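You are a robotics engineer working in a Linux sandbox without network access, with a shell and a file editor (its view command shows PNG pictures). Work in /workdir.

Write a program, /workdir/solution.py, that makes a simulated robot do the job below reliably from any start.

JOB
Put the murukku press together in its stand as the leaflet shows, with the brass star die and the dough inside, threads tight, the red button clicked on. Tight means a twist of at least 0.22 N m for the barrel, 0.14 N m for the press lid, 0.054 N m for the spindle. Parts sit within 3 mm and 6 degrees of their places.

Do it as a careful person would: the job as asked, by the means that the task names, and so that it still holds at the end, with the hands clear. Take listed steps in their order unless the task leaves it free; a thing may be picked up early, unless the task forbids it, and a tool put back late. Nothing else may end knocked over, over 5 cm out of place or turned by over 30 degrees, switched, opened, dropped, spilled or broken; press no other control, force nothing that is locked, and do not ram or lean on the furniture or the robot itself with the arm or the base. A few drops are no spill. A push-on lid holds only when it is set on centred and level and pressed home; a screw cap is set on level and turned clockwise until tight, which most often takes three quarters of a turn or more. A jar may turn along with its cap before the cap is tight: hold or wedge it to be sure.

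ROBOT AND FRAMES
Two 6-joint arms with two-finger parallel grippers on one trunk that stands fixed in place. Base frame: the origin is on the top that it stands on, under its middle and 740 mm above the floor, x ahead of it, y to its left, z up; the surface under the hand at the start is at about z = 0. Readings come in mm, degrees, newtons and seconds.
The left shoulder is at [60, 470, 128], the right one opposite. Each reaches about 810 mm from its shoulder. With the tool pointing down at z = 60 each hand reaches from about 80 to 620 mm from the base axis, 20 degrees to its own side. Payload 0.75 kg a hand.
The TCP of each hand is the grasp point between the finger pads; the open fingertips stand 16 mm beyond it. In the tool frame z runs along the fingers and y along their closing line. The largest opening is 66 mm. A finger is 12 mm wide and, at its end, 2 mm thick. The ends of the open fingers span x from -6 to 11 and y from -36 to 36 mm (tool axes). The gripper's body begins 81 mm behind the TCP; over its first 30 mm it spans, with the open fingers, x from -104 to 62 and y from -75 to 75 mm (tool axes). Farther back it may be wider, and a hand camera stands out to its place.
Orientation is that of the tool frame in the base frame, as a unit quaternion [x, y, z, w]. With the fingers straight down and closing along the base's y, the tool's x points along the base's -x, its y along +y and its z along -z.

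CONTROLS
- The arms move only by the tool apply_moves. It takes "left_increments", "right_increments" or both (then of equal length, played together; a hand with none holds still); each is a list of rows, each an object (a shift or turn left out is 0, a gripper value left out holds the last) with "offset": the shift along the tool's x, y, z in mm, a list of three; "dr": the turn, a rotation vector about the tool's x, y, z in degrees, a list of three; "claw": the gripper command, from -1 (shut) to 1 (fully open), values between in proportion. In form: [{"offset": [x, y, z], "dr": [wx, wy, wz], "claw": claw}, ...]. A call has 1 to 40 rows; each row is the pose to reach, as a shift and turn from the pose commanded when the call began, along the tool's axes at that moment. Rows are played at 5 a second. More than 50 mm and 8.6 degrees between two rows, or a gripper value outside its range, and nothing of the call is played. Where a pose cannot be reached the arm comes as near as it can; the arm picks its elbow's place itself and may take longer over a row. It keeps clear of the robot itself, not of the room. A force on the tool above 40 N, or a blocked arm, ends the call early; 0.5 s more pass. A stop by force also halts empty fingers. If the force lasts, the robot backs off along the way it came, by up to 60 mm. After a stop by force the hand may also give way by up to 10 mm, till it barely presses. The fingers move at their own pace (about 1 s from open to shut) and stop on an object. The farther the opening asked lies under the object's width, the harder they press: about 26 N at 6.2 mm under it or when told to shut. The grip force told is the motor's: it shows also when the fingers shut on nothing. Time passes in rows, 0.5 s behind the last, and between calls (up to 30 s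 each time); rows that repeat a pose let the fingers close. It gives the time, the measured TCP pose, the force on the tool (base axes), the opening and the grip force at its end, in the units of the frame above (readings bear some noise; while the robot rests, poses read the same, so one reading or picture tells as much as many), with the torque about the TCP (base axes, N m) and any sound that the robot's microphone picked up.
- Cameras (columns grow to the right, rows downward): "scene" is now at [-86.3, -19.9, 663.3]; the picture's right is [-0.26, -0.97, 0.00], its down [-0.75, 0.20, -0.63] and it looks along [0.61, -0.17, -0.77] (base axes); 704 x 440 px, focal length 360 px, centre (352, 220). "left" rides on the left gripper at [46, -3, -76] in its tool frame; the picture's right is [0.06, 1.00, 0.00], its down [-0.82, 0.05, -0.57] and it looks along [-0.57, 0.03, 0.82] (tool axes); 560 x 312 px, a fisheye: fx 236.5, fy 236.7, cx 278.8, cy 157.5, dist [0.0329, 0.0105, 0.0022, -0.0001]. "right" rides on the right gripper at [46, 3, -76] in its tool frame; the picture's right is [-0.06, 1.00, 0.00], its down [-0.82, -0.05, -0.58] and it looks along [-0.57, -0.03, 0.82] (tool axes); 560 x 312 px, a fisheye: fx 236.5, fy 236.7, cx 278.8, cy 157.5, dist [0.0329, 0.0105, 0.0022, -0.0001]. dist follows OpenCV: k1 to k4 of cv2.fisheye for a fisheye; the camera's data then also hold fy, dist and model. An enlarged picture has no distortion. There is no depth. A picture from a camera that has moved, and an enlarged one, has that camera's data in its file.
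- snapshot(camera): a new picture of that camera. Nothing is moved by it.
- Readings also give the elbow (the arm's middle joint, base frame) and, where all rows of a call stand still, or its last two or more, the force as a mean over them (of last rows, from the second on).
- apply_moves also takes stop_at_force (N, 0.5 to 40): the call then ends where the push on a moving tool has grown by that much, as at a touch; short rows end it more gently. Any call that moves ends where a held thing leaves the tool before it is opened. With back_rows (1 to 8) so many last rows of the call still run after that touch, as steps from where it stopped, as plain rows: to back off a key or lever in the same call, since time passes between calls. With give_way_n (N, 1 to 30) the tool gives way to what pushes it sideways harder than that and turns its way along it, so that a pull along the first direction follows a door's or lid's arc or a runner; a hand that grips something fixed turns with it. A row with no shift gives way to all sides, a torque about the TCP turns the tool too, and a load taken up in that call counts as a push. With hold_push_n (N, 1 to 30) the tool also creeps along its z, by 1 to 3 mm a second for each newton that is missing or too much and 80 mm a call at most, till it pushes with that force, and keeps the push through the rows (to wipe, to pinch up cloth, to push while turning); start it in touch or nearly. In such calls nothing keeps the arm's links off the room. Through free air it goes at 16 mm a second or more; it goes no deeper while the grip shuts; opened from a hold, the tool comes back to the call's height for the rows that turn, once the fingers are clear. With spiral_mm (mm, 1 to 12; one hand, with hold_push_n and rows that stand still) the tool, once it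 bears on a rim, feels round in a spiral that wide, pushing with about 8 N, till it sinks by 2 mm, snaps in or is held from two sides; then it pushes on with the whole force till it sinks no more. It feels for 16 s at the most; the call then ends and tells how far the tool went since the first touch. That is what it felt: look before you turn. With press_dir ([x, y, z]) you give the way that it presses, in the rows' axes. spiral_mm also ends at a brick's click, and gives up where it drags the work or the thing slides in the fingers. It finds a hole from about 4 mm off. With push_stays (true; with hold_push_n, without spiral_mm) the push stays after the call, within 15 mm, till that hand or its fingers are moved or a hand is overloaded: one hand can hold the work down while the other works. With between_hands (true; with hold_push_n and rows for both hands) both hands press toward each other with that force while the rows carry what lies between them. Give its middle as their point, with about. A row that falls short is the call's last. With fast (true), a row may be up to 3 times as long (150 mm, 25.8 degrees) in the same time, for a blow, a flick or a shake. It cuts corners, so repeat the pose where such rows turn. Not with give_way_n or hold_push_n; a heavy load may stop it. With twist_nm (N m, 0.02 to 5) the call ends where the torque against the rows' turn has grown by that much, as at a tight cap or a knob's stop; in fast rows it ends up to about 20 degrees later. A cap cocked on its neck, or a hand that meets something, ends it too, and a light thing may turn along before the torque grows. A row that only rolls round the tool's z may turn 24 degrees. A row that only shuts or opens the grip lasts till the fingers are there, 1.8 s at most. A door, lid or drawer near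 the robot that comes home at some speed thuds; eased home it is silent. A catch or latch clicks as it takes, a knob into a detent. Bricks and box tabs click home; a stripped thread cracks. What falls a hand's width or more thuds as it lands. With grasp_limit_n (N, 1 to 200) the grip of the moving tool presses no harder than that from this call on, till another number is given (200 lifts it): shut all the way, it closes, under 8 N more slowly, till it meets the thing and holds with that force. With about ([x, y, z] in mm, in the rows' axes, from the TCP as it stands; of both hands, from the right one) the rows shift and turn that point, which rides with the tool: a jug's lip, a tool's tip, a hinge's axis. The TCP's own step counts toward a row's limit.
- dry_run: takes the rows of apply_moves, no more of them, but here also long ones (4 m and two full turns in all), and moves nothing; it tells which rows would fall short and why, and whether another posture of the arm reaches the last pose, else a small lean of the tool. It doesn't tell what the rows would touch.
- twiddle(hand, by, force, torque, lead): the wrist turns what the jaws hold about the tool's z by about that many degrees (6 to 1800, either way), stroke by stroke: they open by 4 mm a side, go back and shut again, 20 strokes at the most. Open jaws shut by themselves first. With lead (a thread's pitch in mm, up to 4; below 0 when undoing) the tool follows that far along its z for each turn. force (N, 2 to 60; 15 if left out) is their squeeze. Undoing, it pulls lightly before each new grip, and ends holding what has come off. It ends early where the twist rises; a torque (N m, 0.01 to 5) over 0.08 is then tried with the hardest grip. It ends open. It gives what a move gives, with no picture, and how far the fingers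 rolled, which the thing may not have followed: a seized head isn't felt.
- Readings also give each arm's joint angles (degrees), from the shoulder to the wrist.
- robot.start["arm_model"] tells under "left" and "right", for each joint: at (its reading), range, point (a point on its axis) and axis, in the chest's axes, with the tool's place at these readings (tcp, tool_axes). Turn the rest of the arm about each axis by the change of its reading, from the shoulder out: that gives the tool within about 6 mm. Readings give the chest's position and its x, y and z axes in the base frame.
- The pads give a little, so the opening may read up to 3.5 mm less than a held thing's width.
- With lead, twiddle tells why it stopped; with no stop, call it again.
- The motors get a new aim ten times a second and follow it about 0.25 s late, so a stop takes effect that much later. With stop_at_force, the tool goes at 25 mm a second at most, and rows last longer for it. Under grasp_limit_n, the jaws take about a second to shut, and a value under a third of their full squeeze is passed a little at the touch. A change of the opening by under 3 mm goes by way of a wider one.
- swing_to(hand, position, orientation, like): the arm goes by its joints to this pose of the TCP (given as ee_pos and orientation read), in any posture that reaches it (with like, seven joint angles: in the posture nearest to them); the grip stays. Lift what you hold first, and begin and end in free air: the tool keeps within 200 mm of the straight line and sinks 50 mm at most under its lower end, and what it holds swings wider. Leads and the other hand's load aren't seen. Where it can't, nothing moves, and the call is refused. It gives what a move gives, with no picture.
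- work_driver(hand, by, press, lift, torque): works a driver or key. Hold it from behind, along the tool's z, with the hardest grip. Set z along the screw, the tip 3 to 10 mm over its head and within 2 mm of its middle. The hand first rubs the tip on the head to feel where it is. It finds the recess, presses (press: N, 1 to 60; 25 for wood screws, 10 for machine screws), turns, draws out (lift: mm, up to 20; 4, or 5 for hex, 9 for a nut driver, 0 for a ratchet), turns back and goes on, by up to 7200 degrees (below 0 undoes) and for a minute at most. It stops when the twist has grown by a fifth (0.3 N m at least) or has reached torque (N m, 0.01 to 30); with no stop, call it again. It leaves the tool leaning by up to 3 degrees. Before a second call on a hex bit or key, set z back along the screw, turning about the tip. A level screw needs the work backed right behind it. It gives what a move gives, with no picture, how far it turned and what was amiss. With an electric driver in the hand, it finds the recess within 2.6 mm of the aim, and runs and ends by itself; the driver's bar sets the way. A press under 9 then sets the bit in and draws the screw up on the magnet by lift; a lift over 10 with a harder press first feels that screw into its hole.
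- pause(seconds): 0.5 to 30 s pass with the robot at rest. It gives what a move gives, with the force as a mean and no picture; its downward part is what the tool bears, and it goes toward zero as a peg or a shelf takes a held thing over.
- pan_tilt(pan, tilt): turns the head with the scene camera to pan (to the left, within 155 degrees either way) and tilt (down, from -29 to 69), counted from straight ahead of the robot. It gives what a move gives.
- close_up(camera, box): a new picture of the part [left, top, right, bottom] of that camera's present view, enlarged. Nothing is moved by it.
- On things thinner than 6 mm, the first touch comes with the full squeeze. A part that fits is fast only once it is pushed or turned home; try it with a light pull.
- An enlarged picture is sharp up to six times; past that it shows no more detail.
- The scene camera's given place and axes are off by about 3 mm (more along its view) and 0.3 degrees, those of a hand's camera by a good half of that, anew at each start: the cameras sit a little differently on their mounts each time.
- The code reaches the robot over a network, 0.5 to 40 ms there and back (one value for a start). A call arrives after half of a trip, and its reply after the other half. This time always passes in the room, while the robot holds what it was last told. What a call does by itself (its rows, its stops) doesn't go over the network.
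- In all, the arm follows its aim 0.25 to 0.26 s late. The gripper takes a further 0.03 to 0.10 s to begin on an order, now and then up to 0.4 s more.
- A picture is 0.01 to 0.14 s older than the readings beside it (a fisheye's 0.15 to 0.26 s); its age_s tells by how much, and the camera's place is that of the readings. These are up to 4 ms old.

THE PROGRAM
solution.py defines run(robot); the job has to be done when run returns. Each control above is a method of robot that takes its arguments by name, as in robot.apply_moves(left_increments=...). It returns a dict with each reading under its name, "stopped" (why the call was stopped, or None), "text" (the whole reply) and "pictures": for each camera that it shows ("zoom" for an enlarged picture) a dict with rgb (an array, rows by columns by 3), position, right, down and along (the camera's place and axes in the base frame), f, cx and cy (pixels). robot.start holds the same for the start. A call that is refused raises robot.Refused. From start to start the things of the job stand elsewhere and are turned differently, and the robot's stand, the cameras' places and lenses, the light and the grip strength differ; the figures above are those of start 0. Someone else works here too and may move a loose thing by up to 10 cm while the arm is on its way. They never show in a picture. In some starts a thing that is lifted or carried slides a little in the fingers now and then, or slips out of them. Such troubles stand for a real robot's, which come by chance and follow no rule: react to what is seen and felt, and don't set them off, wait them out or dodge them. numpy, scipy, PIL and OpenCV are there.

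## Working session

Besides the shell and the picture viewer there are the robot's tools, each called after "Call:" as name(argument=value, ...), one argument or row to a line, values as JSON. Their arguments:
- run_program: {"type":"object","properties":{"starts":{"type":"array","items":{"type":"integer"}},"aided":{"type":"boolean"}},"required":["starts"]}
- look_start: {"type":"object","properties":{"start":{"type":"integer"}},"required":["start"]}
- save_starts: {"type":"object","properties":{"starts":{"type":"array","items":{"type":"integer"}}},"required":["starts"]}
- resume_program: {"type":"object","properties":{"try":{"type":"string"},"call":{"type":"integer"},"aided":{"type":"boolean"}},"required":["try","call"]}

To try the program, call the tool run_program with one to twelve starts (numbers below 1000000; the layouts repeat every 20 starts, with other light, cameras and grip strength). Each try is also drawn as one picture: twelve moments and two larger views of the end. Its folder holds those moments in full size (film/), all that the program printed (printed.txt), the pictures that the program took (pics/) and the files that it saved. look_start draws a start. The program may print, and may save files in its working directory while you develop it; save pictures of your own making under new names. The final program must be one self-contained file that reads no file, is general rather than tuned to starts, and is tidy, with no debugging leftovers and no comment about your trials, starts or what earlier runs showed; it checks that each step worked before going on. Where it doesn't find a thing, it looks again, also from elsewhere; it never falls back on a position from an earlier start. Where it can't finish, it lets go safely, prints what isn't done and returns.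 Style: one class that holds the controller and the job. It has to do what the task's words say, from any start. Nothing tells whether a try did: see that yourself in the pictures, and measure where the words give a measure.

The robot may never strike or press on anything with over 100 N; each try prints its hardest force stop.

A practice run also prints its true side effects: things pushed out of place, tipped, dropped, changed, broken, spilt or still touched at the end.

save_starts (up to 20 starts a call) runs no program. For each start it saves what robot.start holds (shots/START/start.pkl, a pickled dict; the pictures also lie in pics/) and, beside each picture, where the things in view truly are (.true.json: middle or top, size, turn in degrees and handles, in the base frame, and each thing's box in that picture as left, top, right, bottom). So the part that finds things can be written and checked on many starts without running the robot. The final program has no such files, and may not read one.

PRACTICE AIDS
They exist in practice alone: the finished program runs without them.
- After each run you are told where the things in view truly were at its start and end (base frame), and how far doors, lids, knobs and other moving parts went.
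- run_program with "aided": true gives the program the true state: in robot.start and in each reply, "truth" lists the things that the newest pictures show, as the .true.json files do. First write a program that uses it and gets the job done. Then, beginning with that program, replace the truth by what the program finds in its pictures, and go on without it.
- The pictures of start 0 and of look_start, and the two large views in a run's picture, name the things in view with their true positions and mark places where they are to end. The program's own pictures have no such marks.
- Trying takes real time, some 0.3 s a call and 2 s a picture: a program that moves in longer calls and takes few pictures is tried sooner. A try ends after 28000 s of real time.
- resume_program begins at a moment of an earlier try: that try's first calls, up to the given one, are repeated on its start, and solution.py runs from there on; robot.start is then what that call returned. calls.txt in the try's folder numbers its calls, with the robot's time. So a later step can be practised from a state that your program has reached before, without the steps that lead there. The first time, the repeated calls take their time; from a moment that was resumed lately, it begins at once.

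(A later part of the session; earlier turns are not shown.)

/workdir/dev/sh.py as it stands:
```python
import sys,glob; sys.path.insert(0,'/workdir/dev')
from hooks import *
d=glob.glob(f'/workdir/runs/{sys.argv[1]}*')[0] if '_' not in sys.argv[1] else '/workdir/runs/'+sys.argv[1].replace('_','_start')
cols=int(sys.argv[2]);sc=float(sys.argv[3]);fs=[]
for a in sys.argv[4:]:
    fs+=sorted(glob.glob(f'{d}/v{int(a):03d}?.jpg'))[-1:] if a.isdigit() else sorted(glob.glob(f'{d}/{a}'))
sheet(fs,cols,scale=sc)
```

Call:
run_program(
  starts=[20,21,23,25,27,28,31,33,34,36],
  aided=true,
)

```text
start 20: the program ran to its end; ended at 1257 s after 1209 calls; force stops 0; side effects: none; picture: runs/023_start20/film.png
truly, at the start (base frame, mm): die cup middle [280.0, 38.0, 24.0], turned -2.0 degrees; star die middle [425.0, 280.0, 26.0], turned -90.0 degrees; dough roll middle [395.0, -282.0, 42.0], turned 179.0 degrees; piston middle [196.0, -62.0, 28.0], turned 110.0 degrees; press crank middle [175.0, -263.0, 18.0], turned 122.0 degrees; barrel middle [352.0, 218.0, 60.0], turned 50.0 degrees; press lid middle [331.0, -203.0, 26.0], turned 109.0 degrees; spindle middle [415.0, -220.0, 59.0], turned -90.0 degrees; end button middle [295.0, -67.0, 20.0], turned 25.0 degrees; sev die middle [425.0, 360.0, 26.0], turned -90.0 degrees; ribbon die middle [425.0, 200.0, 26.0], turned -90.0 degrees; leaflet middle [628.0, 230.0, 145.0], turned -90.0 degrees; iron stand middle [395.0, 30.0, 26.0], turned -90.0 degrees; press board middle [460.0, 30.0, 19.0], turned -90.0 degrees
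truly, at the end (base frame, mm): die cup middle [236.0, 30.0, 24.0], turned 19.0 degrees; star die middle [425.0, 280.0, 26.0], turned -90.0 degrees; dough roll middle [395.0, -282.0, 42.0], turned 179.0 degrees; piston middle [196.0, -62.0, 28.0], turned 110.0 degrees; press crank middle [173.0, -263.0, 17.0], turned 119.0 degrees; barrel middle [352.0, 218.0, 60.0], turned 50.0 degrees; press lid middle [331.0, -203.0, 26.0], turned 109.0 degrees; spindle middle [415.0, -220.0, 59.0], turned -90.0 degrees; end button middle [295.0, -67.0, 20.0], turned 25.0 degrees; sev die middle [425.0, 360.0, 26.0], turned -90.0 degrees; ribbon die middle [425.0, 200.0, 26.0], turned -90.0 degrees; leaflet middle [628.0, 230.0, 145.0], turned -90.0 degrees

start 21: the program ran to its end; ended at 1018 s after 712 calls; force stops 0; side effects: none; picture: runs/023_start21/film.png
truly, at the start (base frame, mm): die cup middle [184.0, 182.0, 21.0], turned 152.0 degrees; star die middle [425.0, 330.0, 26.0], turned -90.0 degrees; dough roll middle [212.0, 73.0, 42.0], turned 2.0 degrees; piston middle [373.0, -61.0, 28.0], turned 46.0 degrees; press crank middle [534.0, -247.0, 36.0], turned -108.0 degrees; barrel middle [336.0, 333.0, 60.0], turned -81.0 degrees; press lid middle [451.0, -33.0, 26.0], turned 89.0 degrees; spindle middle [415.0, -170.0, 59.0], turned -90.0 degrees; end button middle [505.0, -313.0, 20.0], turned 81.0 degrees; iron stand middle [395.0, 80.0, 26.0], turned -90.0 degrees; press board middle [460.0, 80.0, 19.0], turned -90.0 degrees; ribbon die middle [425.0, 250.0, 26.0], turned -90.0 degrees; leaflet middle [628.0, 280.0, 145.0], turned -90.0 degrees; sev die middle [425.0, 410.0, 26.0], turned -90.0 degrees
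truly, at the end (base frame, mm): die cup middle [395.0, 80.0, 42.0], turned -152.0 degrees; press crank middle [426.0, 70.0, 238.0], turned -16.0 degrees; barrel middle [395.0, 80.0, 93.0], turned -118.0 degrees; press lid middle [395.0, 80.0, 145.0], turned 81.0 degrees; spindle middle [395.0, 80.0, 190.0], turned -75.0 degrees; end button middle [395.0, 80.0, 235.0], turned 42.0 degrees; sev die middle [425.0, 410.0, 26.0], turned -90.0 degrees; ribbon die middle [425.0, 250.0, 26.0], turned -90.0 degrees; leaflet middle [628.0, 280.0, 145.0], turned -90.0 degrees

start 23: the program ran to its end; ended at 936 s after 628 calls; force stops 0; side effects: none; picture: runs/023_start23/film.png
truly, at the start (base frame, mm): die cup middle [327.0, -86.0, 26.0], turned -96.0 degrees; star die middle [425.0, 330.0, 26.0], turned -90.0 degrees; dough roll middle [525.0, -110.0, 42.0], turned 55.0 degrees; piston middle [219.0, -46.0, 28.0], turned -164.0 degrees; press crank middle [220.0, -213.0, 36.0], turned -80.0 degrees; barrel middle [348.0, 338.0, 60.0], turned -107.0 degrees; press lid middle [355.0, -318.0, 26.0], turned -20.0 degrees; spindle middle [415.0, -170.0, 59.0], turned -90.0 degrees; end button middle [424.0, -330.0, 20.0], turned -40.0 degrees; sev die middle [425.0, 410.0, 26.0], turned -90.0 degrees; ribbon die middle [425.0, 250.0, 26.0], turned -90.0 degrees; leaflet middle [628.0, 280.0, 145.0], turned -90.0 degrees
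truly, at the end (base frame, mm): die cup middle [395.0, 80.0, 42.0], turned -93.0 degrees; press crank middle [419.0, 57.0, 238.0], turned -43.0 degrees; barrel middle [395.0, 80.0, 93.0], turned -149.0 degrees; press lid middle [395.0, 80.0, 145.0], turned -80.0 degrees; spindle middle [395.0, 80.0, 190.0], turned -43.0 degrees; end button middle [395.0, 80.0, 235.0], turned 102.0 degrees; sev die middle [425.0, 410.0, 26.0], turned -90.0 degrees; ribbon die middle [425.0, 250.0, 26.0], turned -90.0 degrees; leaflet middle [628.0, 280.0, 145.0], turned -90.0 degrees

start 25: the program ran to its end; ended at 1138 s after 647 calls; force stops 0; side effects: none; picture: runs/023_start25/film.png
truly, at the start (base frame, mm): die cup middle [204.0, 14.0, 24.0], turned -179.0 degrees; star die middle [425.0, 330.0, 26.0], turned -90.0 degrees; dough roll middle [222.0, -140.0, 42.0], turned 58.0 degrees; piston middle [472.0, -348.0, 28.0], turned 84.0 degrees; press crank middle [513.0, -133.0, 36.0], turned 71.0 degrees; barrel middle [321.0, 400.0, 60.0], turned 14.0 degrees; press lid middle [525.0, 11.0, 26.0], turned -50.0 degrees; spindle middle [415.0, -170.0, 59.0], turned -90.0 degrees; end button middle [294.0, 14.0, 20.0], turned 63.0 degrees; iron stand middle [395.0, 80.0, 26.0], turned -90.0 degrees; press board middle [460.0, 80.0, 19.0], turned -90.0 degrees; ribbon die middle [425.0, 250.0, 26.0], turned -90.0 degrees; leaflet middle [628.0, 280.0, 145.0], turned -90.0 degrees; sev die middle [425.0, 410.0, 26.0], turned -90.0 degrees
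truly, at the end (base frame, mm): die cup middle [395.0, 80.0, 42.0], turned -152.0 degrees; press crank middle [513.0, -133.0, 36.0], turned 71.0 degrees; barrel middle [395.0, 80.0, 93.0], turned -28.0 degrees; press lid middle [395.0, 80.0, 145.0], turned -41.0 degrees; spindle middle [485.0, 154.0, 22.0], turned -21.0 degrees; end button middle [294.0, 14.0, 20.0], turned 63.0 degrees; sev die middle [425.0, 410.0, 26.0], turned -90.0 degrees; ribbon die middle [425.0, 250.0, 26.0], turned -90.0 degrees; leaflet middle [628.0, 280.0, 145.0], turned -90.0 degrees

start 27: the program ran to its end; ended at 1015 s after 673 calls; force stops 0; side effects: none; picture: runs/023_start27/film.png
truly, at the start (base frame, mm): die cup middle [219.0, 33.0, 24.0], turned 70.0 degrees; star die middle [425.0, 330.0, 26.0], turned -90.0 degrees; dough roll middle [197.0, 195.0, 42.0], turned 176.0 degrees; piston middle [247.0, -248.0, 28.0], turned -35.0 degrees; press crank middle [403.0, -219.0, 36.0], turned 177.0 degrees; barrel middle [339.0, 303.0, 60.0], turned -103.0 degrees; press lid middle [204.0, -116.0, 26.0], turned -129.0 degrees; spindle middle [415.0, -170.0, 59.0], turned -90.0 degrees; end button middle [301.0, -29.0, 22.0], turned 35.0 degrees; iron stand middle [395.0, 80.0, 26.0], turned -90.0 degrees; ribbon die middle [425.0, 250.0, 26.0], turned -90.0 degrees; press board middle [460.0, 80.0, 19.0], turned -90.0 degrees; sev die middle [425.0, 410.0, 26.0], turned -90.0 degrees; leaflet middle [628.0, 280.0, 145.0], turned -90.0 degrees
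truly, at the end (base frame, mm): die cup middle [395.0, 80.0, 42.0], turned 87.0 degrees; press crank middle [423.0, 62.0, 238.0], turned -34.0 degrees; barrel middle [395.0, 80.0, 93.0], turned -136.0 degrees; press lid middle [395.0, 80.0, 145.0], turned -100.0 degrees; spindle middle [395.0, 80.0, 190.0], turned -34.0 degrees; end button middle [395.0, 80.0, 235.0], turned 57.0 degrees; sev die middle [425.0, 410.0, 26.0], turned -90.0 degrees; ribbon die middle [425.0, 250.0, 26.0], turned -90.0 degrees; leaflet middle [628.0, 280.0, 145.0], turned -90.0 degrees

start 28: the program ran to its end; ended at 1428 s after 1058 calls; force stops 0; side effects: none; picture: runs/023_start28/film.png
truly, at the start (base frame, mm): die cup middle [205.0, 208.0, 24.0], turned 135.0 degrees; star die middle [425.0, 280.0, 26.0], turned -90.0 degrees; dough roll middle [219.0, -198.0, 42.0], turned 53.0 degrees; piston middle [272.0, -322.0, 28.0], turned -147.0 degrees; press crank middle [539.0, -94.0, 36.0], turned 104.0 degrees; barrel middle [331.0, 273.0, 60.0], turned -81.0 degrees; press lid middle [440.0, -388.0, 26.0], turned -39.0 degrees; spindle middle [415.0, -220.0, 59.0], turned -90.0 degrees; end button middle [365.0, -133.0, 20.0], turned -58.0 degrees; iron stand middle [395.0, 30.0, 26.0], turned -90.0 degrees; press board middle [460.0, 30.0, 19.0], turned -90.0 degrees; ribbon die middle [425.0, 200.0, 26.0], turned -90.0 degrees; leaflet middle [628.0, 230.0, 145.0], turned -90.0 degrees; sev die middle [425.0, 360.0, 26.0], turned -90.0 degrees
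truly, at the end (base frame, mm): die cup middle [395.0, 31.0, 42.0], turned 147.0 degrees; press crank middle [404.0, 62.0, 238.0], turned 74.0 degrees; barrel middle [395.0, 31.0, 93.0], turned -107.0 degrees; press lid middle [395.0, 31.0, 145.0], turned -81.0 degrees; spindle middle [395.0, 31.0, 190.0], turned -48.0 degrees; end button middle [395.0, 31.0, 235.0], turned -37.0 degrees; sev die middle [425.0, 360.0, 26.0], turned -90.0 degrees; ribbon die middle [425.0, 200.0, 26.0], turned -90.0 degrees; leaflet middle [628.0, 230.0, 145.0], turned -90.0 degrees

start 31: the program ran to its end; ended at 1195 s after 708 calls; force stops 0; side effects: none; picture: runs/023_start31/film.png
truly, at the start (base frame, mm): die cup middle [200.0, 291.0, 24.0], turned -22.0 degrees; star die middle [425.0, 330.0, 26.0], turned -90.0 degrees; dough roll middle [249.0, 92.0, 42.0], turned 148.0 degrees; piston middle [479.0, -331.0, 28.0], turned 155.0 degrees; press crank middle [283.0, -273.0, 36.0], turned 85.0 degrees; barrel middle [138.0, 240.0, 24.0], turned 88.0 degrees; press lid middle [298.0, -89.0, 28.0], turned 36.0 degrees; spindle middle [415.0, -170.0, 59.0], turned -90.0 degrees; end button middle [380.0, -21.0, 20.0], turned -152.0 degrees; iron stand middle [395.0, 80.0, 26.0], turned -90.0 degrees; ribbon die middle [425.0, 250.0, 26.0], turned -90.0 degrees; press board middle [460.0, 80.0, 19.0], turned -90.0 degrees; leaflet middle [628.0, 280.0, 145.0], turned -90.0 degrees; sev die middle [425.0, 410.0, 26.0], turned -90.0 degrees
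truly, at the end (base frame, mm): die cup middle [397.0, 58.0, 69.0], turned 25.0 degrees; star die middle [398.0, 56.0, 67.0], turned -168.0 degrees; press crank middle [283.0, -273.0, 36.0], turned 85.0 degrees; barrel middle [422.0, 15.0, 56.0], turned -162.0 degrees; press lid middle [447.0, -28.0, 43.0], turned 8.0 degrees; spindle middle [477.0, -78.0, 29.0], turned -159.0 degrees; end button middle [380.0, -21.0, 20.0], turned -152.0 degrees; sev die middle [425.0, 410.0, 26.0], turned -90.0 degrees; ribbon die middle [425.0, 250.0, 26.0], turned -90.0 degrees; leaflet middle [628.0, 280.0, 145.0], turned -90.0 degrees

start 33: the program ran to its end; ended at 1030 s after 704 calls; force stops 0; side effects: none; picture: runs/023_start33/film.png
truly, at the start (base frame, mm): die cup middle [165.0, -134.0, 24.0], turned 77.0 degrees; star die middle [375.0, 280.0, 26.0], turned -90.0 degrees; dough roll middle [448.0, -276.0, 42.0], turned 8.0 degrees; piston middle [134.0, -236.0, 24.0], turned 7.0 degrees; press crank middle [262.0, -358.0, 36.0], turned -149.0 degrees; barrel middle [259.0, 228.0, 60.0], turned -117.0 degrees; press lid middle [151.0, 63.0, 26.0], turned 106.0 degrees; spindle middle [365.0, -220.0, 59.0], turned -90.0 degrees; end button middle [352.0, -308.0, 20.0], turned 99.0 degrees; sev die middle [375.0, 360.0, 26.0], turned -90.0 degrees; leaflet middle [578.0, 230.0, 145.0], turned -90.0 degrees; ribbon die middle [375.0, 200.0, 26.0], turned -90.0 degrees
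truly, at the end (base frame, mm): die cup middle [345.0, 30.0, 42.0], turned 87.0 degrees; press crank middle [362.0, 0.0, 236.0], turned -60.0 degrees; barrel middle [345.0, 30.0, 93.0], turned -131.0 degrees; press lid middle [345.0, 30.0, 145.0], turned 127.0 degrees; spindle middle [345.0, 30.0, 190.0], turned -60.0 degrees; end button middle [345.0, 30.0, 237.0], turned -164.0 degrees; sev die middle [375.0, 360.0, 26.0], turned -90.0 degrees; ribbon die middle [375.0, 200.0, 26.0], turned -90.0 degrees; leaflet middle [578.0, 230.0, 145.0], turned -90.0 degrees

start 34: the program ran to its end; ended at 997 s after 678 calls; force stops 0; side effects: none; picture: runs/023_start34/film.png
truly, at the start (base frame, mm): die cup middle [332.0, 320.0, 24.0], turned 5.0 degrees; star die middle [425.0, 230.0, 26.0], turned -90.0 degrees; dough roll middle [267.0, -79.0, 42.0], turned 171.0 degrees; piston middle [185.0, -280.0, 24.0], turned 74.0 degrees; press crank middle [202.0, -35.0, 36.0], turned 95.0 degrees; barrel middle [277.0, 84.0, 60.0], turned -138.0 degrees; press lid middle [482.0, -245.0, 26.0], turned 18.0 degrees; spindle middle [415.0, -270.0, 59.0], turned -90.0 degrees; end button middle [473.0, -353.0, 20.0], turned 142.0 degrees; ribbon die middle [425.0, 150.0, 26.0], turned -90.0 degrees; iron stand middle [395.0, -20.0, 26.0], turned -90.0 degrees; press board middle [460.0, -20.0, 19.0], turned -90.0 degrees; sev die middle [425.0, 310.0, 26.0], turned -90.0 degrees; leaflet middle [628.0, 180.0, 145.0], turned -90.0 degrees
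truly, at the end (base frame, mm): die cup middle [395.0, -20.0, 42.0], turned -32.0 degrees; star die middle [394.0, -21.0, 44.0], turned -126.0 degrees; dough roll middle [395.0, -22.0, 76.0], turned 159.0 degrees; piston middle [396.0, -20.0, 122.0], turned -37.0 degrees; press crank middle [416.0, 5.0, 238.0], turned 50.0 degrees; barrel middle [395.0, -20.0, 93.0], turned -153.0 degrees; press lid middle [395.0, -20.0, 145.0], turned 27.0 degrees; spindle middle [395.0, -20.0, 190.0], turned -70.0 degrees; end button middle [395.0, -20.0, 235.0], turned 177.0 degrees; sev die middle [425.0, 310.0, 26.0], turned -90.0 degrees; ribbon die middle [425.0, 150.0, 26.0], turned -90.0 degrees

start 36: the program ran to its end; ended at 934 s after 624 calls; force stops 0; side effects: none; picture: runs/023_start36/film.png
truly, at the start (base frame, mm): die cup middle [212.0, 379.0, 24.0], turned -91.0 degrees; star die middle [375.0, 280.0, 26.0], turned -90.0 degrees; dough roll middle [274.0, -389.0, 42.0], turned 28.0 degrees; piston middle [441.0, -292.0, 28.0], turned 86.0 degrees; press crank middle [360.0, -300.0, 36.0], turned -89.0 degrees; barrel middle [169.0, 159.0, 60.0], turned 30.0 degrees; press lid middle [149.0, 60.0, 26.0], turned -27.0 degrees; spindle middle [365.0, -220.0, 59.0], turned -90.0 degrees; end button middle [495.0, -110.0, 20.0], turned 27.0 degrees; iron stand middle [345.0, 30.0, 26.0], turned -90.0 degrees; ribbon die middle [375.0, 200.0, 26.0], turned -90.0 degrees; press board middle [410.0, 30.0, 19.0], turned -90.0 degrees; leaflet middle [578.0, 230.0, 145.0], turned -90.0 degrees; sev die middle [375.0, 360.0, 26.0], turned -90.0 degrees
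truly, at the end (base frame, mm): die cup middle [345.0, 30.0, 42.0], turned -153.0 degrees; press crank middle [362.0, 59.0, 238.0], turned 59.0 degrees; barrel middle [345.0, 30.0, 93.0], turned 30.0 degrees; press lid middle [345.0, 30.0, 145.0], turned -28.0 degrees; spindle middle [345.0, 30.0, 190.0], turned -61.0 degrees; end button middle [345.0, 31.0, 235.0], turned 46.0 degrees; sev die middle [375.0, 360.0, 26.0], turned -90.0 degrees; ribbon die middle [375.0, 200.0, 26.0], turned -90.0 degrees; leaflet middle [578.0, 230.0, 145.0], turned -90.0 degrees
```

```bash
cd /workdir; for s in 20 21 23 25 27 28 31 33 34 36; do echo "== $s"; grep "TROUBLE\|END\|look_round" runs/023_start$s/log.txt | cut -c1-220; done; cut -c1-230 runs/023_start20/log.txt | head -40
```

```text
== 20
c204 t215 v44 TROUBLE Trouble('the cup does not go into the stand') ['fit:1601', 'put_in:1434', 'feed:1371']
c410 t424 v86 TROUBLE Trouble('the cup does not go into the stand') ['fit:1601', 'put_in:1434', 'feed:1371']
c604 t630 v129 TROUBLE Trouble('the cup does not go into the stand') ['fit:1601', 'put_in:1434', 'feed:1371']
c793 t819 v169 TROUBLE Trouble('the cup does not go into the stand') ['fit:1601', 'put_in:1434', 'feed:1371']
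c996 t1027 v211 TROUBLE Trouble('the cup does not go into the stand') ['fit:1601', 'put_in:1434', 'feed:1371']
c1192 t1229 v253 TROUBLE Trouble('the cup does not go into the stand') ['fit:1601', 'put_in:1434', 'feed:1371']
c1209 t1257 v256 END cpu 304
== 21
c29 t44 v6 TROUBLE Trouble('the cup is not where it was') ['fit:1601', 'put_in:1423', 'take:1325', 'look:1047']
c712 t1018 v139 END cpu 171
== 23
c628 t936 v119 END cpu 138
== 25
c468 t665 v92 TROUBLE Trouble('the spindle has shifted in the fingers') ['fit:1601', 'put_in:1434', 'feed:1364', 'aim:1355', 'held_miss:1345', 'look:1051']
c503 t756 v100 TROUBLE Trouble('the spindle is not in sight') ['fit:1596', 'search:892']
c539 t845 v108 TROUBLE Trouble('the spindle is not in sight') ['fit:1596', 'search:892']
c574 t935 v116 TROUBLE Trouble('the spindle is not in sight') ['fit:1596', 'search:892']
c609 t1030 v124 TROUBLE Trouble('the spindle is not in sight') ['fit:1596', 'search:892']
c644 t1127 v132 TROUBLE Trouble('the spindle is not in sight') ['fit:1596', 'search:892']
c647 t1138 v132 END cpu 262
== 27
c673 t1015 v132 END cpu 167
== 28
c1058 t1428 v163 END cpu 169
== 31
c534 t748 v95 TROUBLE Trouble('the spindle does not sit right') ['fit:1601', 'check:1591']
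c571 t834 v102 look_round spindle None T[477.0, -78.0] z[2.0, 55.0] y-159 t104
c571 t834 v102 TROUBLE Trouble('the spindle is not where it was') ['fit:1601', 'put_in:1423', 'take:1320']
c606 t934 v109 look_round spindle None T[477.0, -78.0] z[2.0, 55.0] y-159 t104
c606 t934 v109 TROUBLE Trouble('the spindle is not where it was') ['fit:1601', 'put_in:1423', 'take:1320']
c642 t1029 v117 TROUBLE Trouble('the spindle is not in sight') ['fit:1596', 'search:892']
c677 t1122 v125 TROUBLE Trouble('the spindle is not in sight') ['fit:1596', 'search:892']
c705 t1183 v130 look_round spindle None T[477.0, -78.0] z[2.0, 55.0] y-159 t104
c705 t1183 v130 TROUBLE Trouble('the spindle is not where it was') ['fit:1601', 'put_in:1423', 'take:1320']
c708 t1195 v130 END cpu 256
== 33
c704 t1030 v138 END cpu 164
== 34
c105 t145 v22 TROUBLE Trouble('the left arm was stopped in row 2 (left hand): the held thing left the tool; the commanded pose is now the measured one') ['fit:1601', 'put_in:1430', 'bring:1340', 'travel:1198', 'move:723'
c678 t996 v130 END cpu 161
== 36
c624 t934 v117 END cpu 140
c12 t9 v1 survey cpu 11 stand [396.1 33.1 12.0] tilt -0.0,0.0 yaw -0 T[395.0, 30.0] z[12.0, 40.0] y-90 t0 | cup [281.  41.  12.] | star die [425. 283.  24.] | barrel [353. 222.  11.] | dough [ 399. -281.    9.] | piston [201.7 -59
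c17 t24 v3 PLAN cup direct 3.83 left [54. 37. 65. -4. 69. 25.] pitch 10
c40 t53 v9 took F[0.3, -0.3, -5.4] Mz-0.04 w53.5 [279.7 41.4 43.2] tilt 0.9,-0.5 yaw 58  cup:T[279.0, 39.0] z[41.0, 66.0] y-2 t1
c204 t215 v44 fed F[4.4, -6.3, 7.7] Mz-0.09 w53.5 [397.6 31.7 38.0] tilt -0.8,0.6 yaw 120  cup:T[395.0, 29.0] z[40.0, 64.0] y60 t0
c204 t215 v44 TROUBLE Trouble('the cup does not go into the stand') ['fit:1601', 'put_in:1434', 'feed:1371']
the cup does not go into the stand
c204 t215 v44 recover [('cup', 53.5), (None, 66.1)]
c221 t236 v47 PLAN cup direct 3.77 left [54. 37. 65. -4. 69. 25.] pitch 10
c237 t252 v51 took F[-0.5, -0.1, -6.3] Mz0.03 w53.4 [235.6 35.5 43.8] tilt 0.1,-0.3 yaw 80  cup:T[235.0, 33.0] z[43.0, 67.0] y19 t0
c410 t424 v86 fed F[-4.1, 3.5, 2.3] Mz0.05 w53.4 [397.7 31.1 38.2] tilt -0.4,0.4 yaw 120  cup:T[396.0, 28.0] z[40.0, 65.0] y60 t1
c410 t424 v86 TROUBLE Trouble('the cup does not go into the stand') ['fit:1601', 'put_in:1434', 'feed:1371']
the cup does not go into the stand
c410 t424 v86 recover [('cup', 53.4), (None, 66.1)]
c427 t446 v89 PLAN cup direct 3.77 left [54. 37. 65. -4. 69. 25.] pitch 10
c447 t469 v94 took F[-0.1, 0.7, -6.2] Mz0.03 w53.7 [233.8 31.3 45.1] tilt 0.1,-0.3 yaw 79  cup:T[234.0, 30.0] z[44.0, 68.0] y19 t0
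c604 t630 v129 fed F[-2.5, 2.6, 3.9] Mz-0.08 w53.7 [397.2 32.4 38.3] tilt -0.4,0.2 yaw 120  cup:T[396.0, 29.0] z[40.0, 65.0] y60 t1
c604 t630 v129 TROUBLE Trouble('the cup does not go into the stand') ['fit:1601', 'put_in:1434', 'feed:1371']
the cup does not go into the stand
c604 t630 v129 recover [('cup', 53.7), (None, 66.1)]
c620 t649 v132 PLAN cup direct 3.77 left [54. 37. 65. -4. 69. 25.] pitch 10
c632 t663 v135 took F[0.0, 0.2, -6.1] Mz0.03 w53.4 [235.1 33.6 45.0] tilt 0.1,-0.2 yaw 80  cup:T[235.0, 32.0] z[44.0, 68.0] y19 t0
c793 t819 v169 fed F[-4.8, 5.1, 1.1] Mz-0.06 w53.4 [396.4 32.2 38.4] tilt 0.0,0.4 yaw 120  cup:T[395.0, 29.0] z[40.0, 65.0] y59 t1
c793 t819 v169 TROUBLE Trouble('the cup does not go into the stand') ['fit:1601', 'put_in:1434', 'feed:1371']
the cup does not go into the stand
c793 t819 v169 recover [('cup', 53.4), (None, 66.1)]
c809 t839 v172 PLAN cup direct 3.77 left [54. 37. 65. -4. 69. 25.] pitch 10
c822 t854 v175 took F[0.0, -0.7, -6.6] Mz0.05 w53.8 [236.4 34.7 45.1] tilt 0.1,-0.3 yaw 80  cup:T[236.0, 33.0] z[44.0, 69.0] y19 t0
c996 t1027 v211 fed F[-1.5, 0.6, 6.0] Mz0.09 w53.8 [397.2 30.0 38.2] tilt -0.3,0.7 yaw 119  cup:T[396.0, 27.0] z[40.0, 65.0] y59 t1
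c996 t1027 v211 TROUBLE Trouble('the cup does not go into the stand') ['fit:1601', 'put_in:1434', 'feed:1371']
the cup does not go into the stand
c996 t1027 v211 recover [('cup', 53.8), (None, 66.1)]
c1014 t1049 v214 PLAN cup direct 3.77 left [54. 37. 65. -4. 69. 25.] pitch 10
c1026 t1063 v217 took F[-0.3, -0.2, -7.0] Mz0.0 w53.4 [234.3 35.7 46.8] tilt 0.2,-0.3 yaw 80  cup:T[235.0, 34.0] z[46.0, 70.0] y19 t0
c1192 t1229 v253 fed F[-3.9, 4.8, 3.0] Mz0.09 w53.4 [396.8 32.1 38.3] tilt -0.3,0.4 yaw 120  cup:T[396.0, 28.0] z[40.0, 65.0] y60 t1
c1192 t1229 v253 TROUBLE Trouble('the cup does not go into the stand') ['fit:1601', 'put_in:1434', 'feed:1371']
the cup does not go into the stand
c1192 t1229 v253 recover [('cup', 53.4), (None, 66.1)]
Not done: cup, star die, barrel, dough, piston, lid, spindle, crank, button
c1209 t1257 v256 END cpu 304
```

```bash
cd /workdir && sed -n '/PLAN spindle/,$p' runs/023_start25/log.txt | cut -c1-260 | head -14; sed -n '/^v8[4-9]/,/^v93/p' runs/023_start25/looks.txt | cut -c1-240; python3 dev/sh.py 023_25 4 0.8 88 89 90 91 92 'v093s.jpg' >/dev/null 2>&1; python3 dev/sh.py 023_25 4 0.8 87 88 89 'v090?.jpg' 91 92
```

```text
c432 t609 v85 PLAN spindle direct 4.03 right [58. 35. 45.  2. 60. -3.] pitch 40
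c454 t645 v90 took F[-0.3, -0.3, -0.9] Mz0.01 w5.5 [421.3 -169.6 45.6] tilt -0.2,0.4 yaw 15  spindle:T[415.0, -170.0] z[12.0, 106.0] y-89 t1
c468 t665 v92 fed F[1.6, 0.5, 2.2] Mz0.02 w0.1 [417.6 66.1 138.6] tilt 0.5,2.9 yaw 31  spindle:T[485.0, 154.0] z[2.0, 41.0] y-21 t84
c468 t665 v92 TROUBLE Trouble('the spindle has shifted in the fingers') ['fit:1601', 'put_in:1434', 'feed:1364', 'aim:1355', 'held_miss:1345', 'look:1051']
the spindle has shifted in the fingers
c468 t665 v92 recover [(None, 65.9), ('spindle', 0.1)]
c479 t679 v93 survey cpu 121 stand [399.5 84.1 12.0] tilt -0.0,-0.0 yaw 30 T[395.0, 80.0] z[12.0, 40.0] y-90 t0 | spindle NONE | crank [ 510. -160.   12.] | button [299.  17.  12.]
c503 t756 v100 TROUBLE Trouble('the spindle is not in sight') ['fit:1596', 'search:892']
the spindle is not in sight
c503 t756 v100 recover [(None, 65.9), (None, 65.9)]
c514 t768 v101 survey cpu 149 stand [399.5 84.1 12.0] tilt -0.0,-0.0 yaw 30 T[395.0, 80.0] z[12.0, 40.0] y-90 t0 | spindle NONE | crank [ 510. -160.   12.] | button [299.  17.  12.]
c539 t845 v108 TROUBLE Trouble('the spindle is not in sight') ['fit:1596', 'search:892']
the spindle is not in sight
c539 t845 v108 recover [(None, 65.9), (None, 65.9)]
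v84 c408 l lid dH [ 0.  -0.  -0.2] 0.2d lid:0.96/783 rest 0.79 [399.5 84.1 132.2] tilt -0.0,-0.0 yaw 30 T[395.0, 80.0] z[132.0, 160.0] y164 t0 calm1:0.1
v85 c432 l lid dH [0.1 0.3 0.3] 0.1d lid:0.97/1002 rest 0.80 [399.4 83.9 131.2] tilt 0.0,-0.0 yaw 30 T[395.0, 80.0] z[131.0, 159.0] y-42 t0 calm1:0.1
v86 c437 r spindle dH [-1.   2.3 -0.9] 0.5d spindle:0.92/717 rest 0.87 [421.6 -166.5 12.8] tilt -0.3,-0.3 yaw 15 T[415.0, -170.0] z[12.0, 106.0] y-90 t0 calm1:0.3
v87 c440 r spindle dH [ 0.2  0.6 -0.1] 0.3d spindle:0.94/573 rest 0.97 [421.6 -166.5 12.8] tilt -0.3,-0.3 yaw 15 T[415.0, -170.0] z[12.0, 106.0] y-90 t0 calm1:0.2
v88 c444 r spindle dH [-0.1  1.2  0. ] 0.4d spindle:0.93/547 rest 0.86 [421.6 -166.5 12.8] tilt -0.3,-0.3 yaw 15 T[415.0, -170.0] z[12.0, 106.0] y-90 t0 calm2:0.9
v89 c448 r spindle dH [ 0.1 -0.1 -0.2] 0.2d spindle:0.93/550 rest 0.88 [421.6 -166.5 12.8] tilt -0.3,-0.3 yaw 15 T[415.0, -170.0] z[12.0, 106.0] y-90 t0 calm2:0.7
v90 c452 r spindle dH [ 0.1 -0.   0.1] 0.1d spindle:0.93/547 rest 0.87 [421.6 -166.5 12.8] tilt -0.3,-0.3 yaw 15 T[415.0, -170.0] z[12.0, 106.0] y-90 t0 calm2:0.8
v91 c458 r lid dH [-0.8 -0.4  1.9] 0.1d lid:0.77/98 spindle:0.61/327 rest 0.86 held [412.4 79.3 174.1] tilt -2.7,3.3 yaw 33 T[407.0, 74.0] z[147.0, 242.0] y-72 t6 calm1:0.1
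   aim
v92 c468 r lid dH [0. 0. 0.] 0.0d lid:0.95/313 spindle:0.29/171 rest 0.91 held [417.6 66.1 138.6] tilt 0.5,2.9 yaw 31 T[485.0, 154.0] z[2.0, 41.0] y-21 t84 calm3:41.9
v94 c484 l spindle dH [0. 0. 0.] 0.0d spindle:0.28/465 rest 0.81  T[485.0, 154.0] z[2.0, 41.0] y-21 t84 calm1:0.4
v95 c487 l None dH [ 0.9  0.6 -0.4] 0.1d  rest 0.85   calm1:0.1
v96 c490 l None dH [-0.2  0.8 -0.1] 0.2d  rest 0.82   calm1:0.1
v97 c493 l None dH [0.4 0.1 0.2] 0.1d  rest 0.87   calm1:0.2
v98 c497 r None dH [ 0.5  0.2 -0.9] 0.2d  rest 0.85   calm1:0.3
v99 c500 r None dH [-0.1  0.6  0.2] 0.2d  rest 0.95   calm1:0.4
v100 c503 r None dH [-0.2 -0.8  0.7] 0.2d  rest 0.87   calm1:0.2
v102 c519 l spindle dH [0. 0. 0.] 0.0d spindle:0.19/590 rest 0.82  T[485.0, 154.0] z[2.0, 41.0] y-21 t84 calm1:0.2
v103 c522 l None dH [ 0.8  0.6 -0.5] 0.1d  rest 0.87   calm1:0.2
v104 c525 l None dH [ 0.1  0.9 -0.2] 0.1d  rest 0.82   calm1:0.1
v105 c528 l None dH [ 0.4 -0.1  0.4] 0.1d  rest 0.87   calm1:0.2
v106 c532 r None dH [ 0.4  0.5 -0.5] 0.0d  rest 0.84   calm1:0.2
v107 c535 r None dH [-0.4  0.6  0.4] 0.2d  rest 0.96   calm1:0.3
v108 c539 r None dH [-0.3 -0.5  0.7] 0.1d  rest 0.87   calm2:0.9
v110 c555 l spindle dH [0. 0. 0.] 0.0d spindle:0.27/547 rest 0.79  T[485.0, 154.0] z[2.0, 41.0] y-21 t84 calm1:0.3
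v111 c558 l None dH [ 0.5  0.6 -0.3] 0.1d  rest 0.84   calm1:0.2
v112 c561 l None dH [0.1 0.7 0. ] 0.1d  rest 0.84   calm1:0.5
v113 c564 l None dH [0.5 0.  0.1] 0.2d  rest 0.84   calm1:0.1
v114 c568 r None dH [ 0.2  0.4 -0.8] 0.0d  rest 0.86   calm1:0.2
v115 c571 r None dH [-0.5  0.5  0.2] 0.3d  rest 0.95   calm1:0.1
v116 c574 r None dH [-0.2 -0.3  0.5] 0.2d  rest 0.87   calm1:0.2
v118 c590 l spindle dH [0. 0. 0.] 0.0d spindle:0.35/454 rest 0.80  T[485.0, 154.0] z[2.0, 41.0] y-21 t84 calm1:0.3
v119 c593 l None dH [ 0.8  0.4 -0.3] 0.1d  rest 0.86   calm1:0.2
v120 c596 l None dH [-0.1  0.7  0.1] 0.1d  rest 0.85   calm1:0.2
v121 c599 l None dH [ 0.3 -0.2 -0.2] 0.1d  rest 0.86   calm1:0.2
v122 c603 r None dH [ 0.3  0.4 -0.7] 0.0d  rest 0.84   calm1:0.1
v123 c606 r None dH [-0.5  0.3  0.2] 0.3d  rest 0.95   calm1:0.1
v124 c609 r None dH [-0.3 -0.3  0.6] 0.2d  rest 0.87   calm1:0.2
v126 c625 l spindle dH [0. 0. 0.] 0.0d spindle:0.36/498 rest 0.80  T[485.0, 154.0] z[2.0, 41.0] y-21 t84 calm1:0.2
v127 c628 l None dH [ 0.9  0.3 -0.3] 0.1d  rest 0.85   calm1:0.5
v128 c631 l None dH [-0.1  0.7 -0.1] 0.1d  rest 0.83   calm1:0.1
v129 c634 l None dH [0.5 0.2 0.6] 0.1d  rest 0.86   calm1:0.1
v130 c638 r None dH [ 0.2  0.4 -0.5] 0.1d  rest 0.84   calm1:0.2
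v131 c641 r None dH [-0.4  0.6  0.3] 0.3d  rest 0.96   calm1:0.1
v132 c644 r None dH [-0.1 -0.2  0.4] 0.2d  rest 0.86   calm1:0.2
```

View /workdir/tmp/a.png

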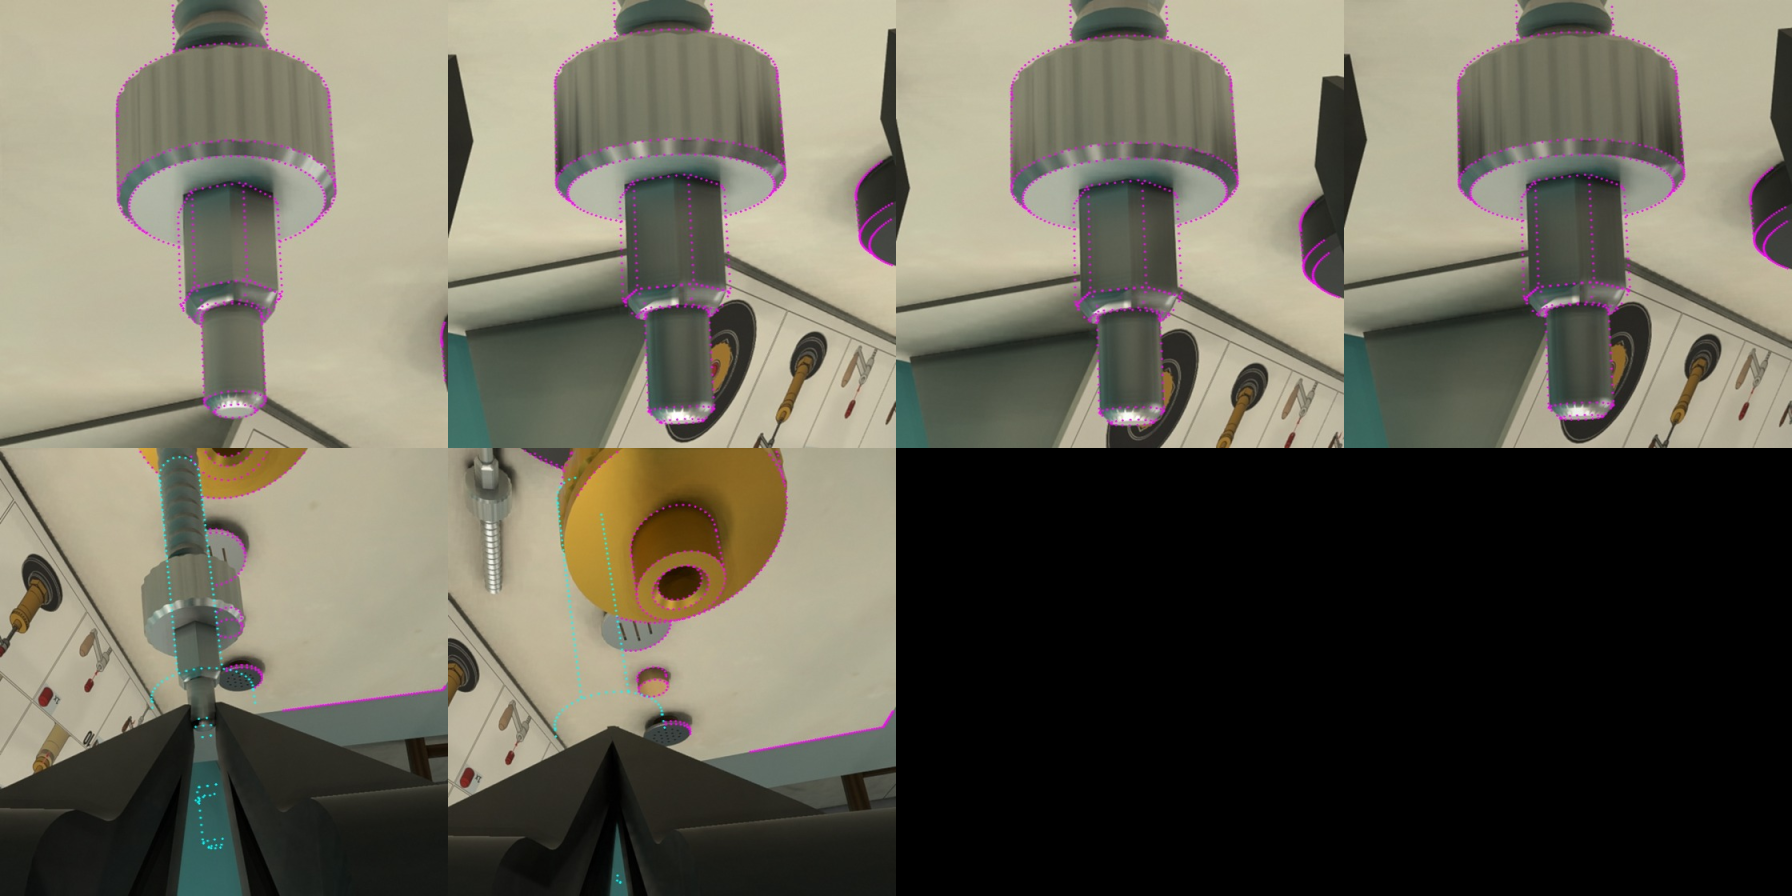

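```bash
cd /workdir && sed -n '/PLAN spindle/,$p' runs/023_start31/log.txt | cut -c1-260 | head -24; sed -n '/^v8[2-9]/,/^v96/p' runs/023_start31/looks.txt | cut -c1-240; python3 dev/sh.py 023_25 1 0.9 v093s.jpg; cp tmp/a.png tmp/b.png; python3 dev/sh.py 023_31 4 0.8 86 87 88 89 90 91 92 93 'v094?.jpg' 'v095?.jpg'
```

```text
c455 t654 v78 PLAN spindle direct 3.87 right [58. 33. 49.  1. 58. -2.] pitch 40
c479 t690 v84 took F[-1.1, -0.1, -5.7] Mz0.01 w20.8 [414.3 -173.4 42.3] tilt -0.1,0.3 yaw 13  spindle:T[415.0, -172.0] z[42.0, 137.0] y-90 t2
c501 t714 v87   bear 2 F[7.4, 9.9, 10.8] Mz0.09 w21.0 [395.5 82.3 159.3] tilt -0.4,-1.1 yaw 32 
c503 t716 v88 fed F[7.3, 9.9, 10.8] Mz0.1 w21.0 [394.9 80.9 159.8] tilt -0.1,-0.4 yaw 32  spindle:T[395.0, 81.0] z[159.0, 253.0] y-86 t0
c505 t719 v88   bear 2 F[-2.0, -6.9, 0.9] Mz0.12 w21.0 [394.7 80.3 159.3] tilt -0.0,-0.2 yaw 21 
c509 t724 v89   bear 2 F[2.0, 3.9, 6.5] Mz0.04 w21.0 [395.7 80.7 159.2] tilt 0.1,0.1 yaw 10 
c513 t728 v90   bear 2 F[-1.8, -7.4, -0.1] Mz-0.08 w21.0 [393.7 78.9 158.5] tilt -0.4,-0.8 yaw -1 
c517 t733 v91   bear 2 F[-1.6, -4.8, 2.2] Mz-0.12 w21.3 [391.5 72.7 159.6] tilt -1.0,-1.7 yaw -12 
c520 t736 v92   bear -2 F[-1.2, -3.1, -8.2] Mz-0.07 w21.3 [393.6 79.6 170.0] tilt -2.3,-4.2 yaw -12 
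c524 t740 v93   bear 2 F[3.0, 2.2, 2.8] Mz0.07 w21.0 [398.8 81.5 165.1] tilt -3.2,-4.6 yaw -12 
c525 t741 v93   bear 0 F[-1.0, -4.7, -1.5] Mz0.0 w21.0 [397.7 79.2 164.8] tilt -2.9,-4.2 yaw -12 
c534 t748 v95 CHECK spindle None T[477.0, -78.0] z[2.0, 55.0] y-159 t104
c534 t748 v95 TROUBLE Trouble('the spindle does not sit right') ['fit:1601', 'check:1591']
the spindle does not sit right
c534 t748 v95 recover [(None, 66.1), (None, 36.0)]
c546 t762 v96 survey cpu 121 stand [394.4 79.9 12.0] tilt -0.0,-0.0 yaw 30 T[395.0, 80.0] z[12.0, 40.0] y-90 t0 | spindle NONE | crank [ 280. -306.   12.] | button [380. -21.  12.]
c566 t822 v101 PLAN spindle direct 4.52 right [58. 33. 49.  1. 58. -2.] pitch 40
c571 t834 v102 look_round spindle None T[477.0, -78.0] z[2.0, 55.0] y-159 t104
c571 t834 v102 TROUBLE Trouble('the spindle is not where it was') ['fit:1601', 'put_in:1423', 'take:1320']
the spindle is not where it was
c571 t834 v102 recover [(None, 66.1), (None, 43.7)]
c582 t851 v103 survey cpu 151 stand [394.4 79.9 12.0] tilt -0.0,-0.0 yaw 30 T[395.0, 80.0] z[12.0, 40.0] y-90 t0 | spindle NONE | crank [ 280. -306.   12.] | button [380. -21.  12.]
c600 t915 v108 PLAN spindle direct 6.73 left [ 49.   0. 102.   1.  28.  -2.] pitch 50
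c606 t934 v109 look_round spindle None T[477.0, -78.0] z[2.0, 55.0] y-159 t104
v82 c470 r spindle dH [-0.  -0.1  0.1] 0.1d spindle:0.93/551 rest 0.89 [415.5 -170.3 12.3] tilt -0.4,-0.4 yaw 13 T[415.0, -170.0] z[12.0, 106.0] y-90 t0 calm2:2.1
v83 c474 r spindle dH [ 0.   0.  -0.2] 0.1d spindle:0.93/548 rest 0.88 [415.5 -170.3 12.3] tilt -0.4,-0.4 yaw 13 T[415.0, -170.0] z[12.0, 106.0] y-90 t0 calm2:1.0
v84 c477 r spindle dH [-0.3  0.1  0.2] 0.1d spindle:0.93/547 rest 0.90 [415.5 -170.3 12.3] tilt -0.4,-0.4 yaw 13 T[415.0, -170.0] z[12.0, 106.0] y-90 t0 calm1:0.2
v85 c483 r lid dH [ 0.1 -0.7  1.8] 0.2d lid:0.97/78 spindle:0.97/601 rest 0.95 held [396.0 78.5 183.0] tilt -0.9,-1.9 yaw 45 T[396.0, 77.0] z[181.0, 276.0] y-72 t1 calm1:0.3
   aim
v86 c491 r lid dH [ 0.4  1.7 -0.3] 0.3d lid:0.97/201 spindle:1.00/420 rest 0.77 held [394.7 81.2 159.1] tilt -0.5,-0.8 yaw 34 T[394.0, 79.0] z[159.0, 253.0] y-84 t0 calm1:0.3
    miss 1.3 -2.9
v87 c499 r lid dH [-0.4 -0.2  0.5] 0.1d lid:0.97/202 spindle:1.00/422 rest 0.73 held [394.8 81.1 159.4] tilt -0.3,-0.6 yaw 33 T[395.0, 80.0] z[159.0, 253.0] y-86 t0 calm1:0.4
    miss 1.2 -2.7
v88 c503 r lid dH [-0.1 -0.6  0.4] 0.2d lid:0.98/201 spindle:0.99/421 rest 0.82 held [394.9 80.9 159.8] tilt -0.1,-0.4 yaw 32 T[395.0, 81.0] z[159.0, 253.0] y-86 t0 calm1:0.1
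    miss 1.1 0.7
v89 c507 r lid dH [-0.2 -0.2  0.2] 0.2d lid:0.99/204 spindle:1.00/422 rest 0.82 held [394.9 80.6 159.6] tilt -0.5,-0.7 yaw 21 T[395.0, 80.0] z[159.0, 253.0] y-98 t0 calm1:0.1
v90 c511 r lid dH [-1.3 -1.   0.5] 0.3d lid:0.99/206 spindle:0.99/420 rest 0.88 held [395.1 80.6 159.7] tilt -0.4,-0.4 yaw 10 T[396.0, 81.0] z[159.0, 253.0] y-109 t1 calm1:0.2
v91 c515 r lid dH [1.  1.5 0.4] 0.2d lid:0.98/210 spindle:0.99/417 rest 0.56 held [395.3 80.4 158.8] tilt -0.9,-0.7 yaw -1 T[394.0, 80.0] z[159.0, 253.0] y-120 t0 calm1:0.1
v92 c519 r lid dH [ 3.   5.3 -1.5] 0.6d lid:0.76/215 spindle:0.98/426 rest 0.73 held [395.8 80.1 158.2] tilt -2.1,-3.3 yaw -12 T[391.0, 73.0] z[159.0, 254.0] y-131 t3 calm1:0.1
v93 c523 r lid dH [ 0.9  0.4 -1.7] 0.4d lid:0.43/182 spindle:1.00/424 rest 0.92 held [394.4 79.4 168.2] tilt -2.8,-4.2 yaw -11 T[389.0, 74.0] z[171.0, 266.0] y-131 t4 calm2:0.9
    miss 0.5 9.1
v94 c530 r spindle dH [0. 0. 0.] 0.0d spindle:0.41/739 rest 0.78  T[477.0, -78.0] z[2.0, 55.0] y-159 t104 calm1:0.2
v95 c534 r spindle dH [0. 0. 0.] 0.0d spindle:0.46/597 rest 0.99  T[477.0, -78.0] z[2.0, 55.0] y-159 t104 calm1:0.1
v97 c552 l spindle dH [0. 0. 0.] 0.0d spindle:0.45/638 rest 0.65  T[477.0, -78.0] z[2.0, 55.0] y-159 t104 calm2:0.7
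v98 c555 l None dH [-0.2  0.3 -0.1] 0.2d  rest 0.70   calm1:0.1
v99 c558 l None dH [-0.4  0.4  1.1] 0.3d  rest 0.80   calm1:0.2
v100 c561 l None dH [0.9 0.2 1. ] 0.2d  rest 0.75   calm1:0.2
v101 c566 r None dH [-0.3 -0.9  1. ] 0.1d  rest 0.70   calm2:0.8
v102 c570 r spindle dH [0. 0. 0.] 0.0d spindle:0.28/705 rest 0.53  T[477.0, -78.0] z[2.0, 55.0] y-159 t104 calm1:0.2
v104 c587 l spindle dH [0. 0. 0.] 0.0d spindle:0.49/835 rest 0.68  T[477.0, -78.0] z[2.0, 55.0] y-159 t104 calm1:0.3
v105 c590 l None dH [ 0.2  0.6 -0.2] 0.2d  rest 0.71   calm1:0.2
v106 c593 l None dH [0.1 0.7 0.3] 0.1d  rest 0.80   calm1:0.3
v107 c596 l None dH [0.9 0.3 1. ] 0.2d  rest 0.74   calm1:0.2
v108 c600 r None dH [-0.1 -1.2  0.5] 0.4d  rest 0.68   calm1:0.2
v109 c605 l spindle dH [0. 0. 0.] 0.0d spindle:0.15/668 rest 0.00  T[477.0, -78.0] z[2.0, 55.0] y-159 t104 calm1:0.3
v111 c622 l spindle dH [0. 0. 0.] 0.0d spindle:0.53/642 rest 0.67  T[477.0, -78.0] z[2.0, 55.0] y-159 t104 calm1:0.2
v112 c625 l None dH [ 0.2  0.3 -0.1] 0.2d  rest 0.69   calm1:0.2
v113 c628 l None dH [0.3 0.6 0.2] 0.2d  rest 0.79   calm1:0.3
v114 c631 l None dH [ 0.7 -0.3  1.1] 0.3d  rest 0.74   calm1:0.1
v115 c635 r None dH [-0.6 -0.6  0.9] 0.2d  rest 0.70   calm1:0.3
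v116 c639 r None dH [0.  0.1 0.3] 0.1d  rest 0.91   calm2:0.9
v117 c642 r None dH [-0.3 -0.6  1.5] 0.3d  rest 0.72   calm1:0.1
v119 c658 l spindle dH [0. 0. 0.] 0.0d spindle:0.49/657 rest 0.69  T[477.0, -78.0] z[2.0, 55.0] y-159 t104 calm1:0.2
v120 c661 l None dH [-0.3 -0.  -0.1] 0.2d  rest 0.71   calm1:0.2
v121 c664 l None dH [-0.5  0.3  0.4] 0.2d  rest 0.83   calm1:0.1
v122 c667 l None dH [ 0.3 -0.   0.9] 0.2d  rest 0.73   calm1:0.2
v123 c671 r None dH [-0.2 -0.6  0.2] 0.1d  rest 0.70   calm1:0.2
v124 c674 r None dH [-0.   0.5  0.2] 0.1d  rest 0.92   calm1:0.2
v125 c677 r None dH [-1.  -0.4  0.9] 0.4d  rest 0.73   calm1:0.3
v127 c693 l spindle dH [0. 0. 0.] 0.0d spindle:0.51/827 rest 0.73  T[477.0, -78.0] z[2.0, 55.0] y-159 t104 calm1:0.5
v128 c696 l None dH [-0.1  0.1 -0.4] 0.2d  rest 0.71   calm1:0.2
v129 c699 l None dH [ 0.3  0.9 -0.3] 0.2d  rest 0.79   calm1:0.2
v130 c704 r spindle dH [0. 0. 0.] 0.0d spindle:0.00/719 rest 0.87  T[477.0, -78.0] z[2.0, 55.0] y-159 t104 calm1:0.1
```

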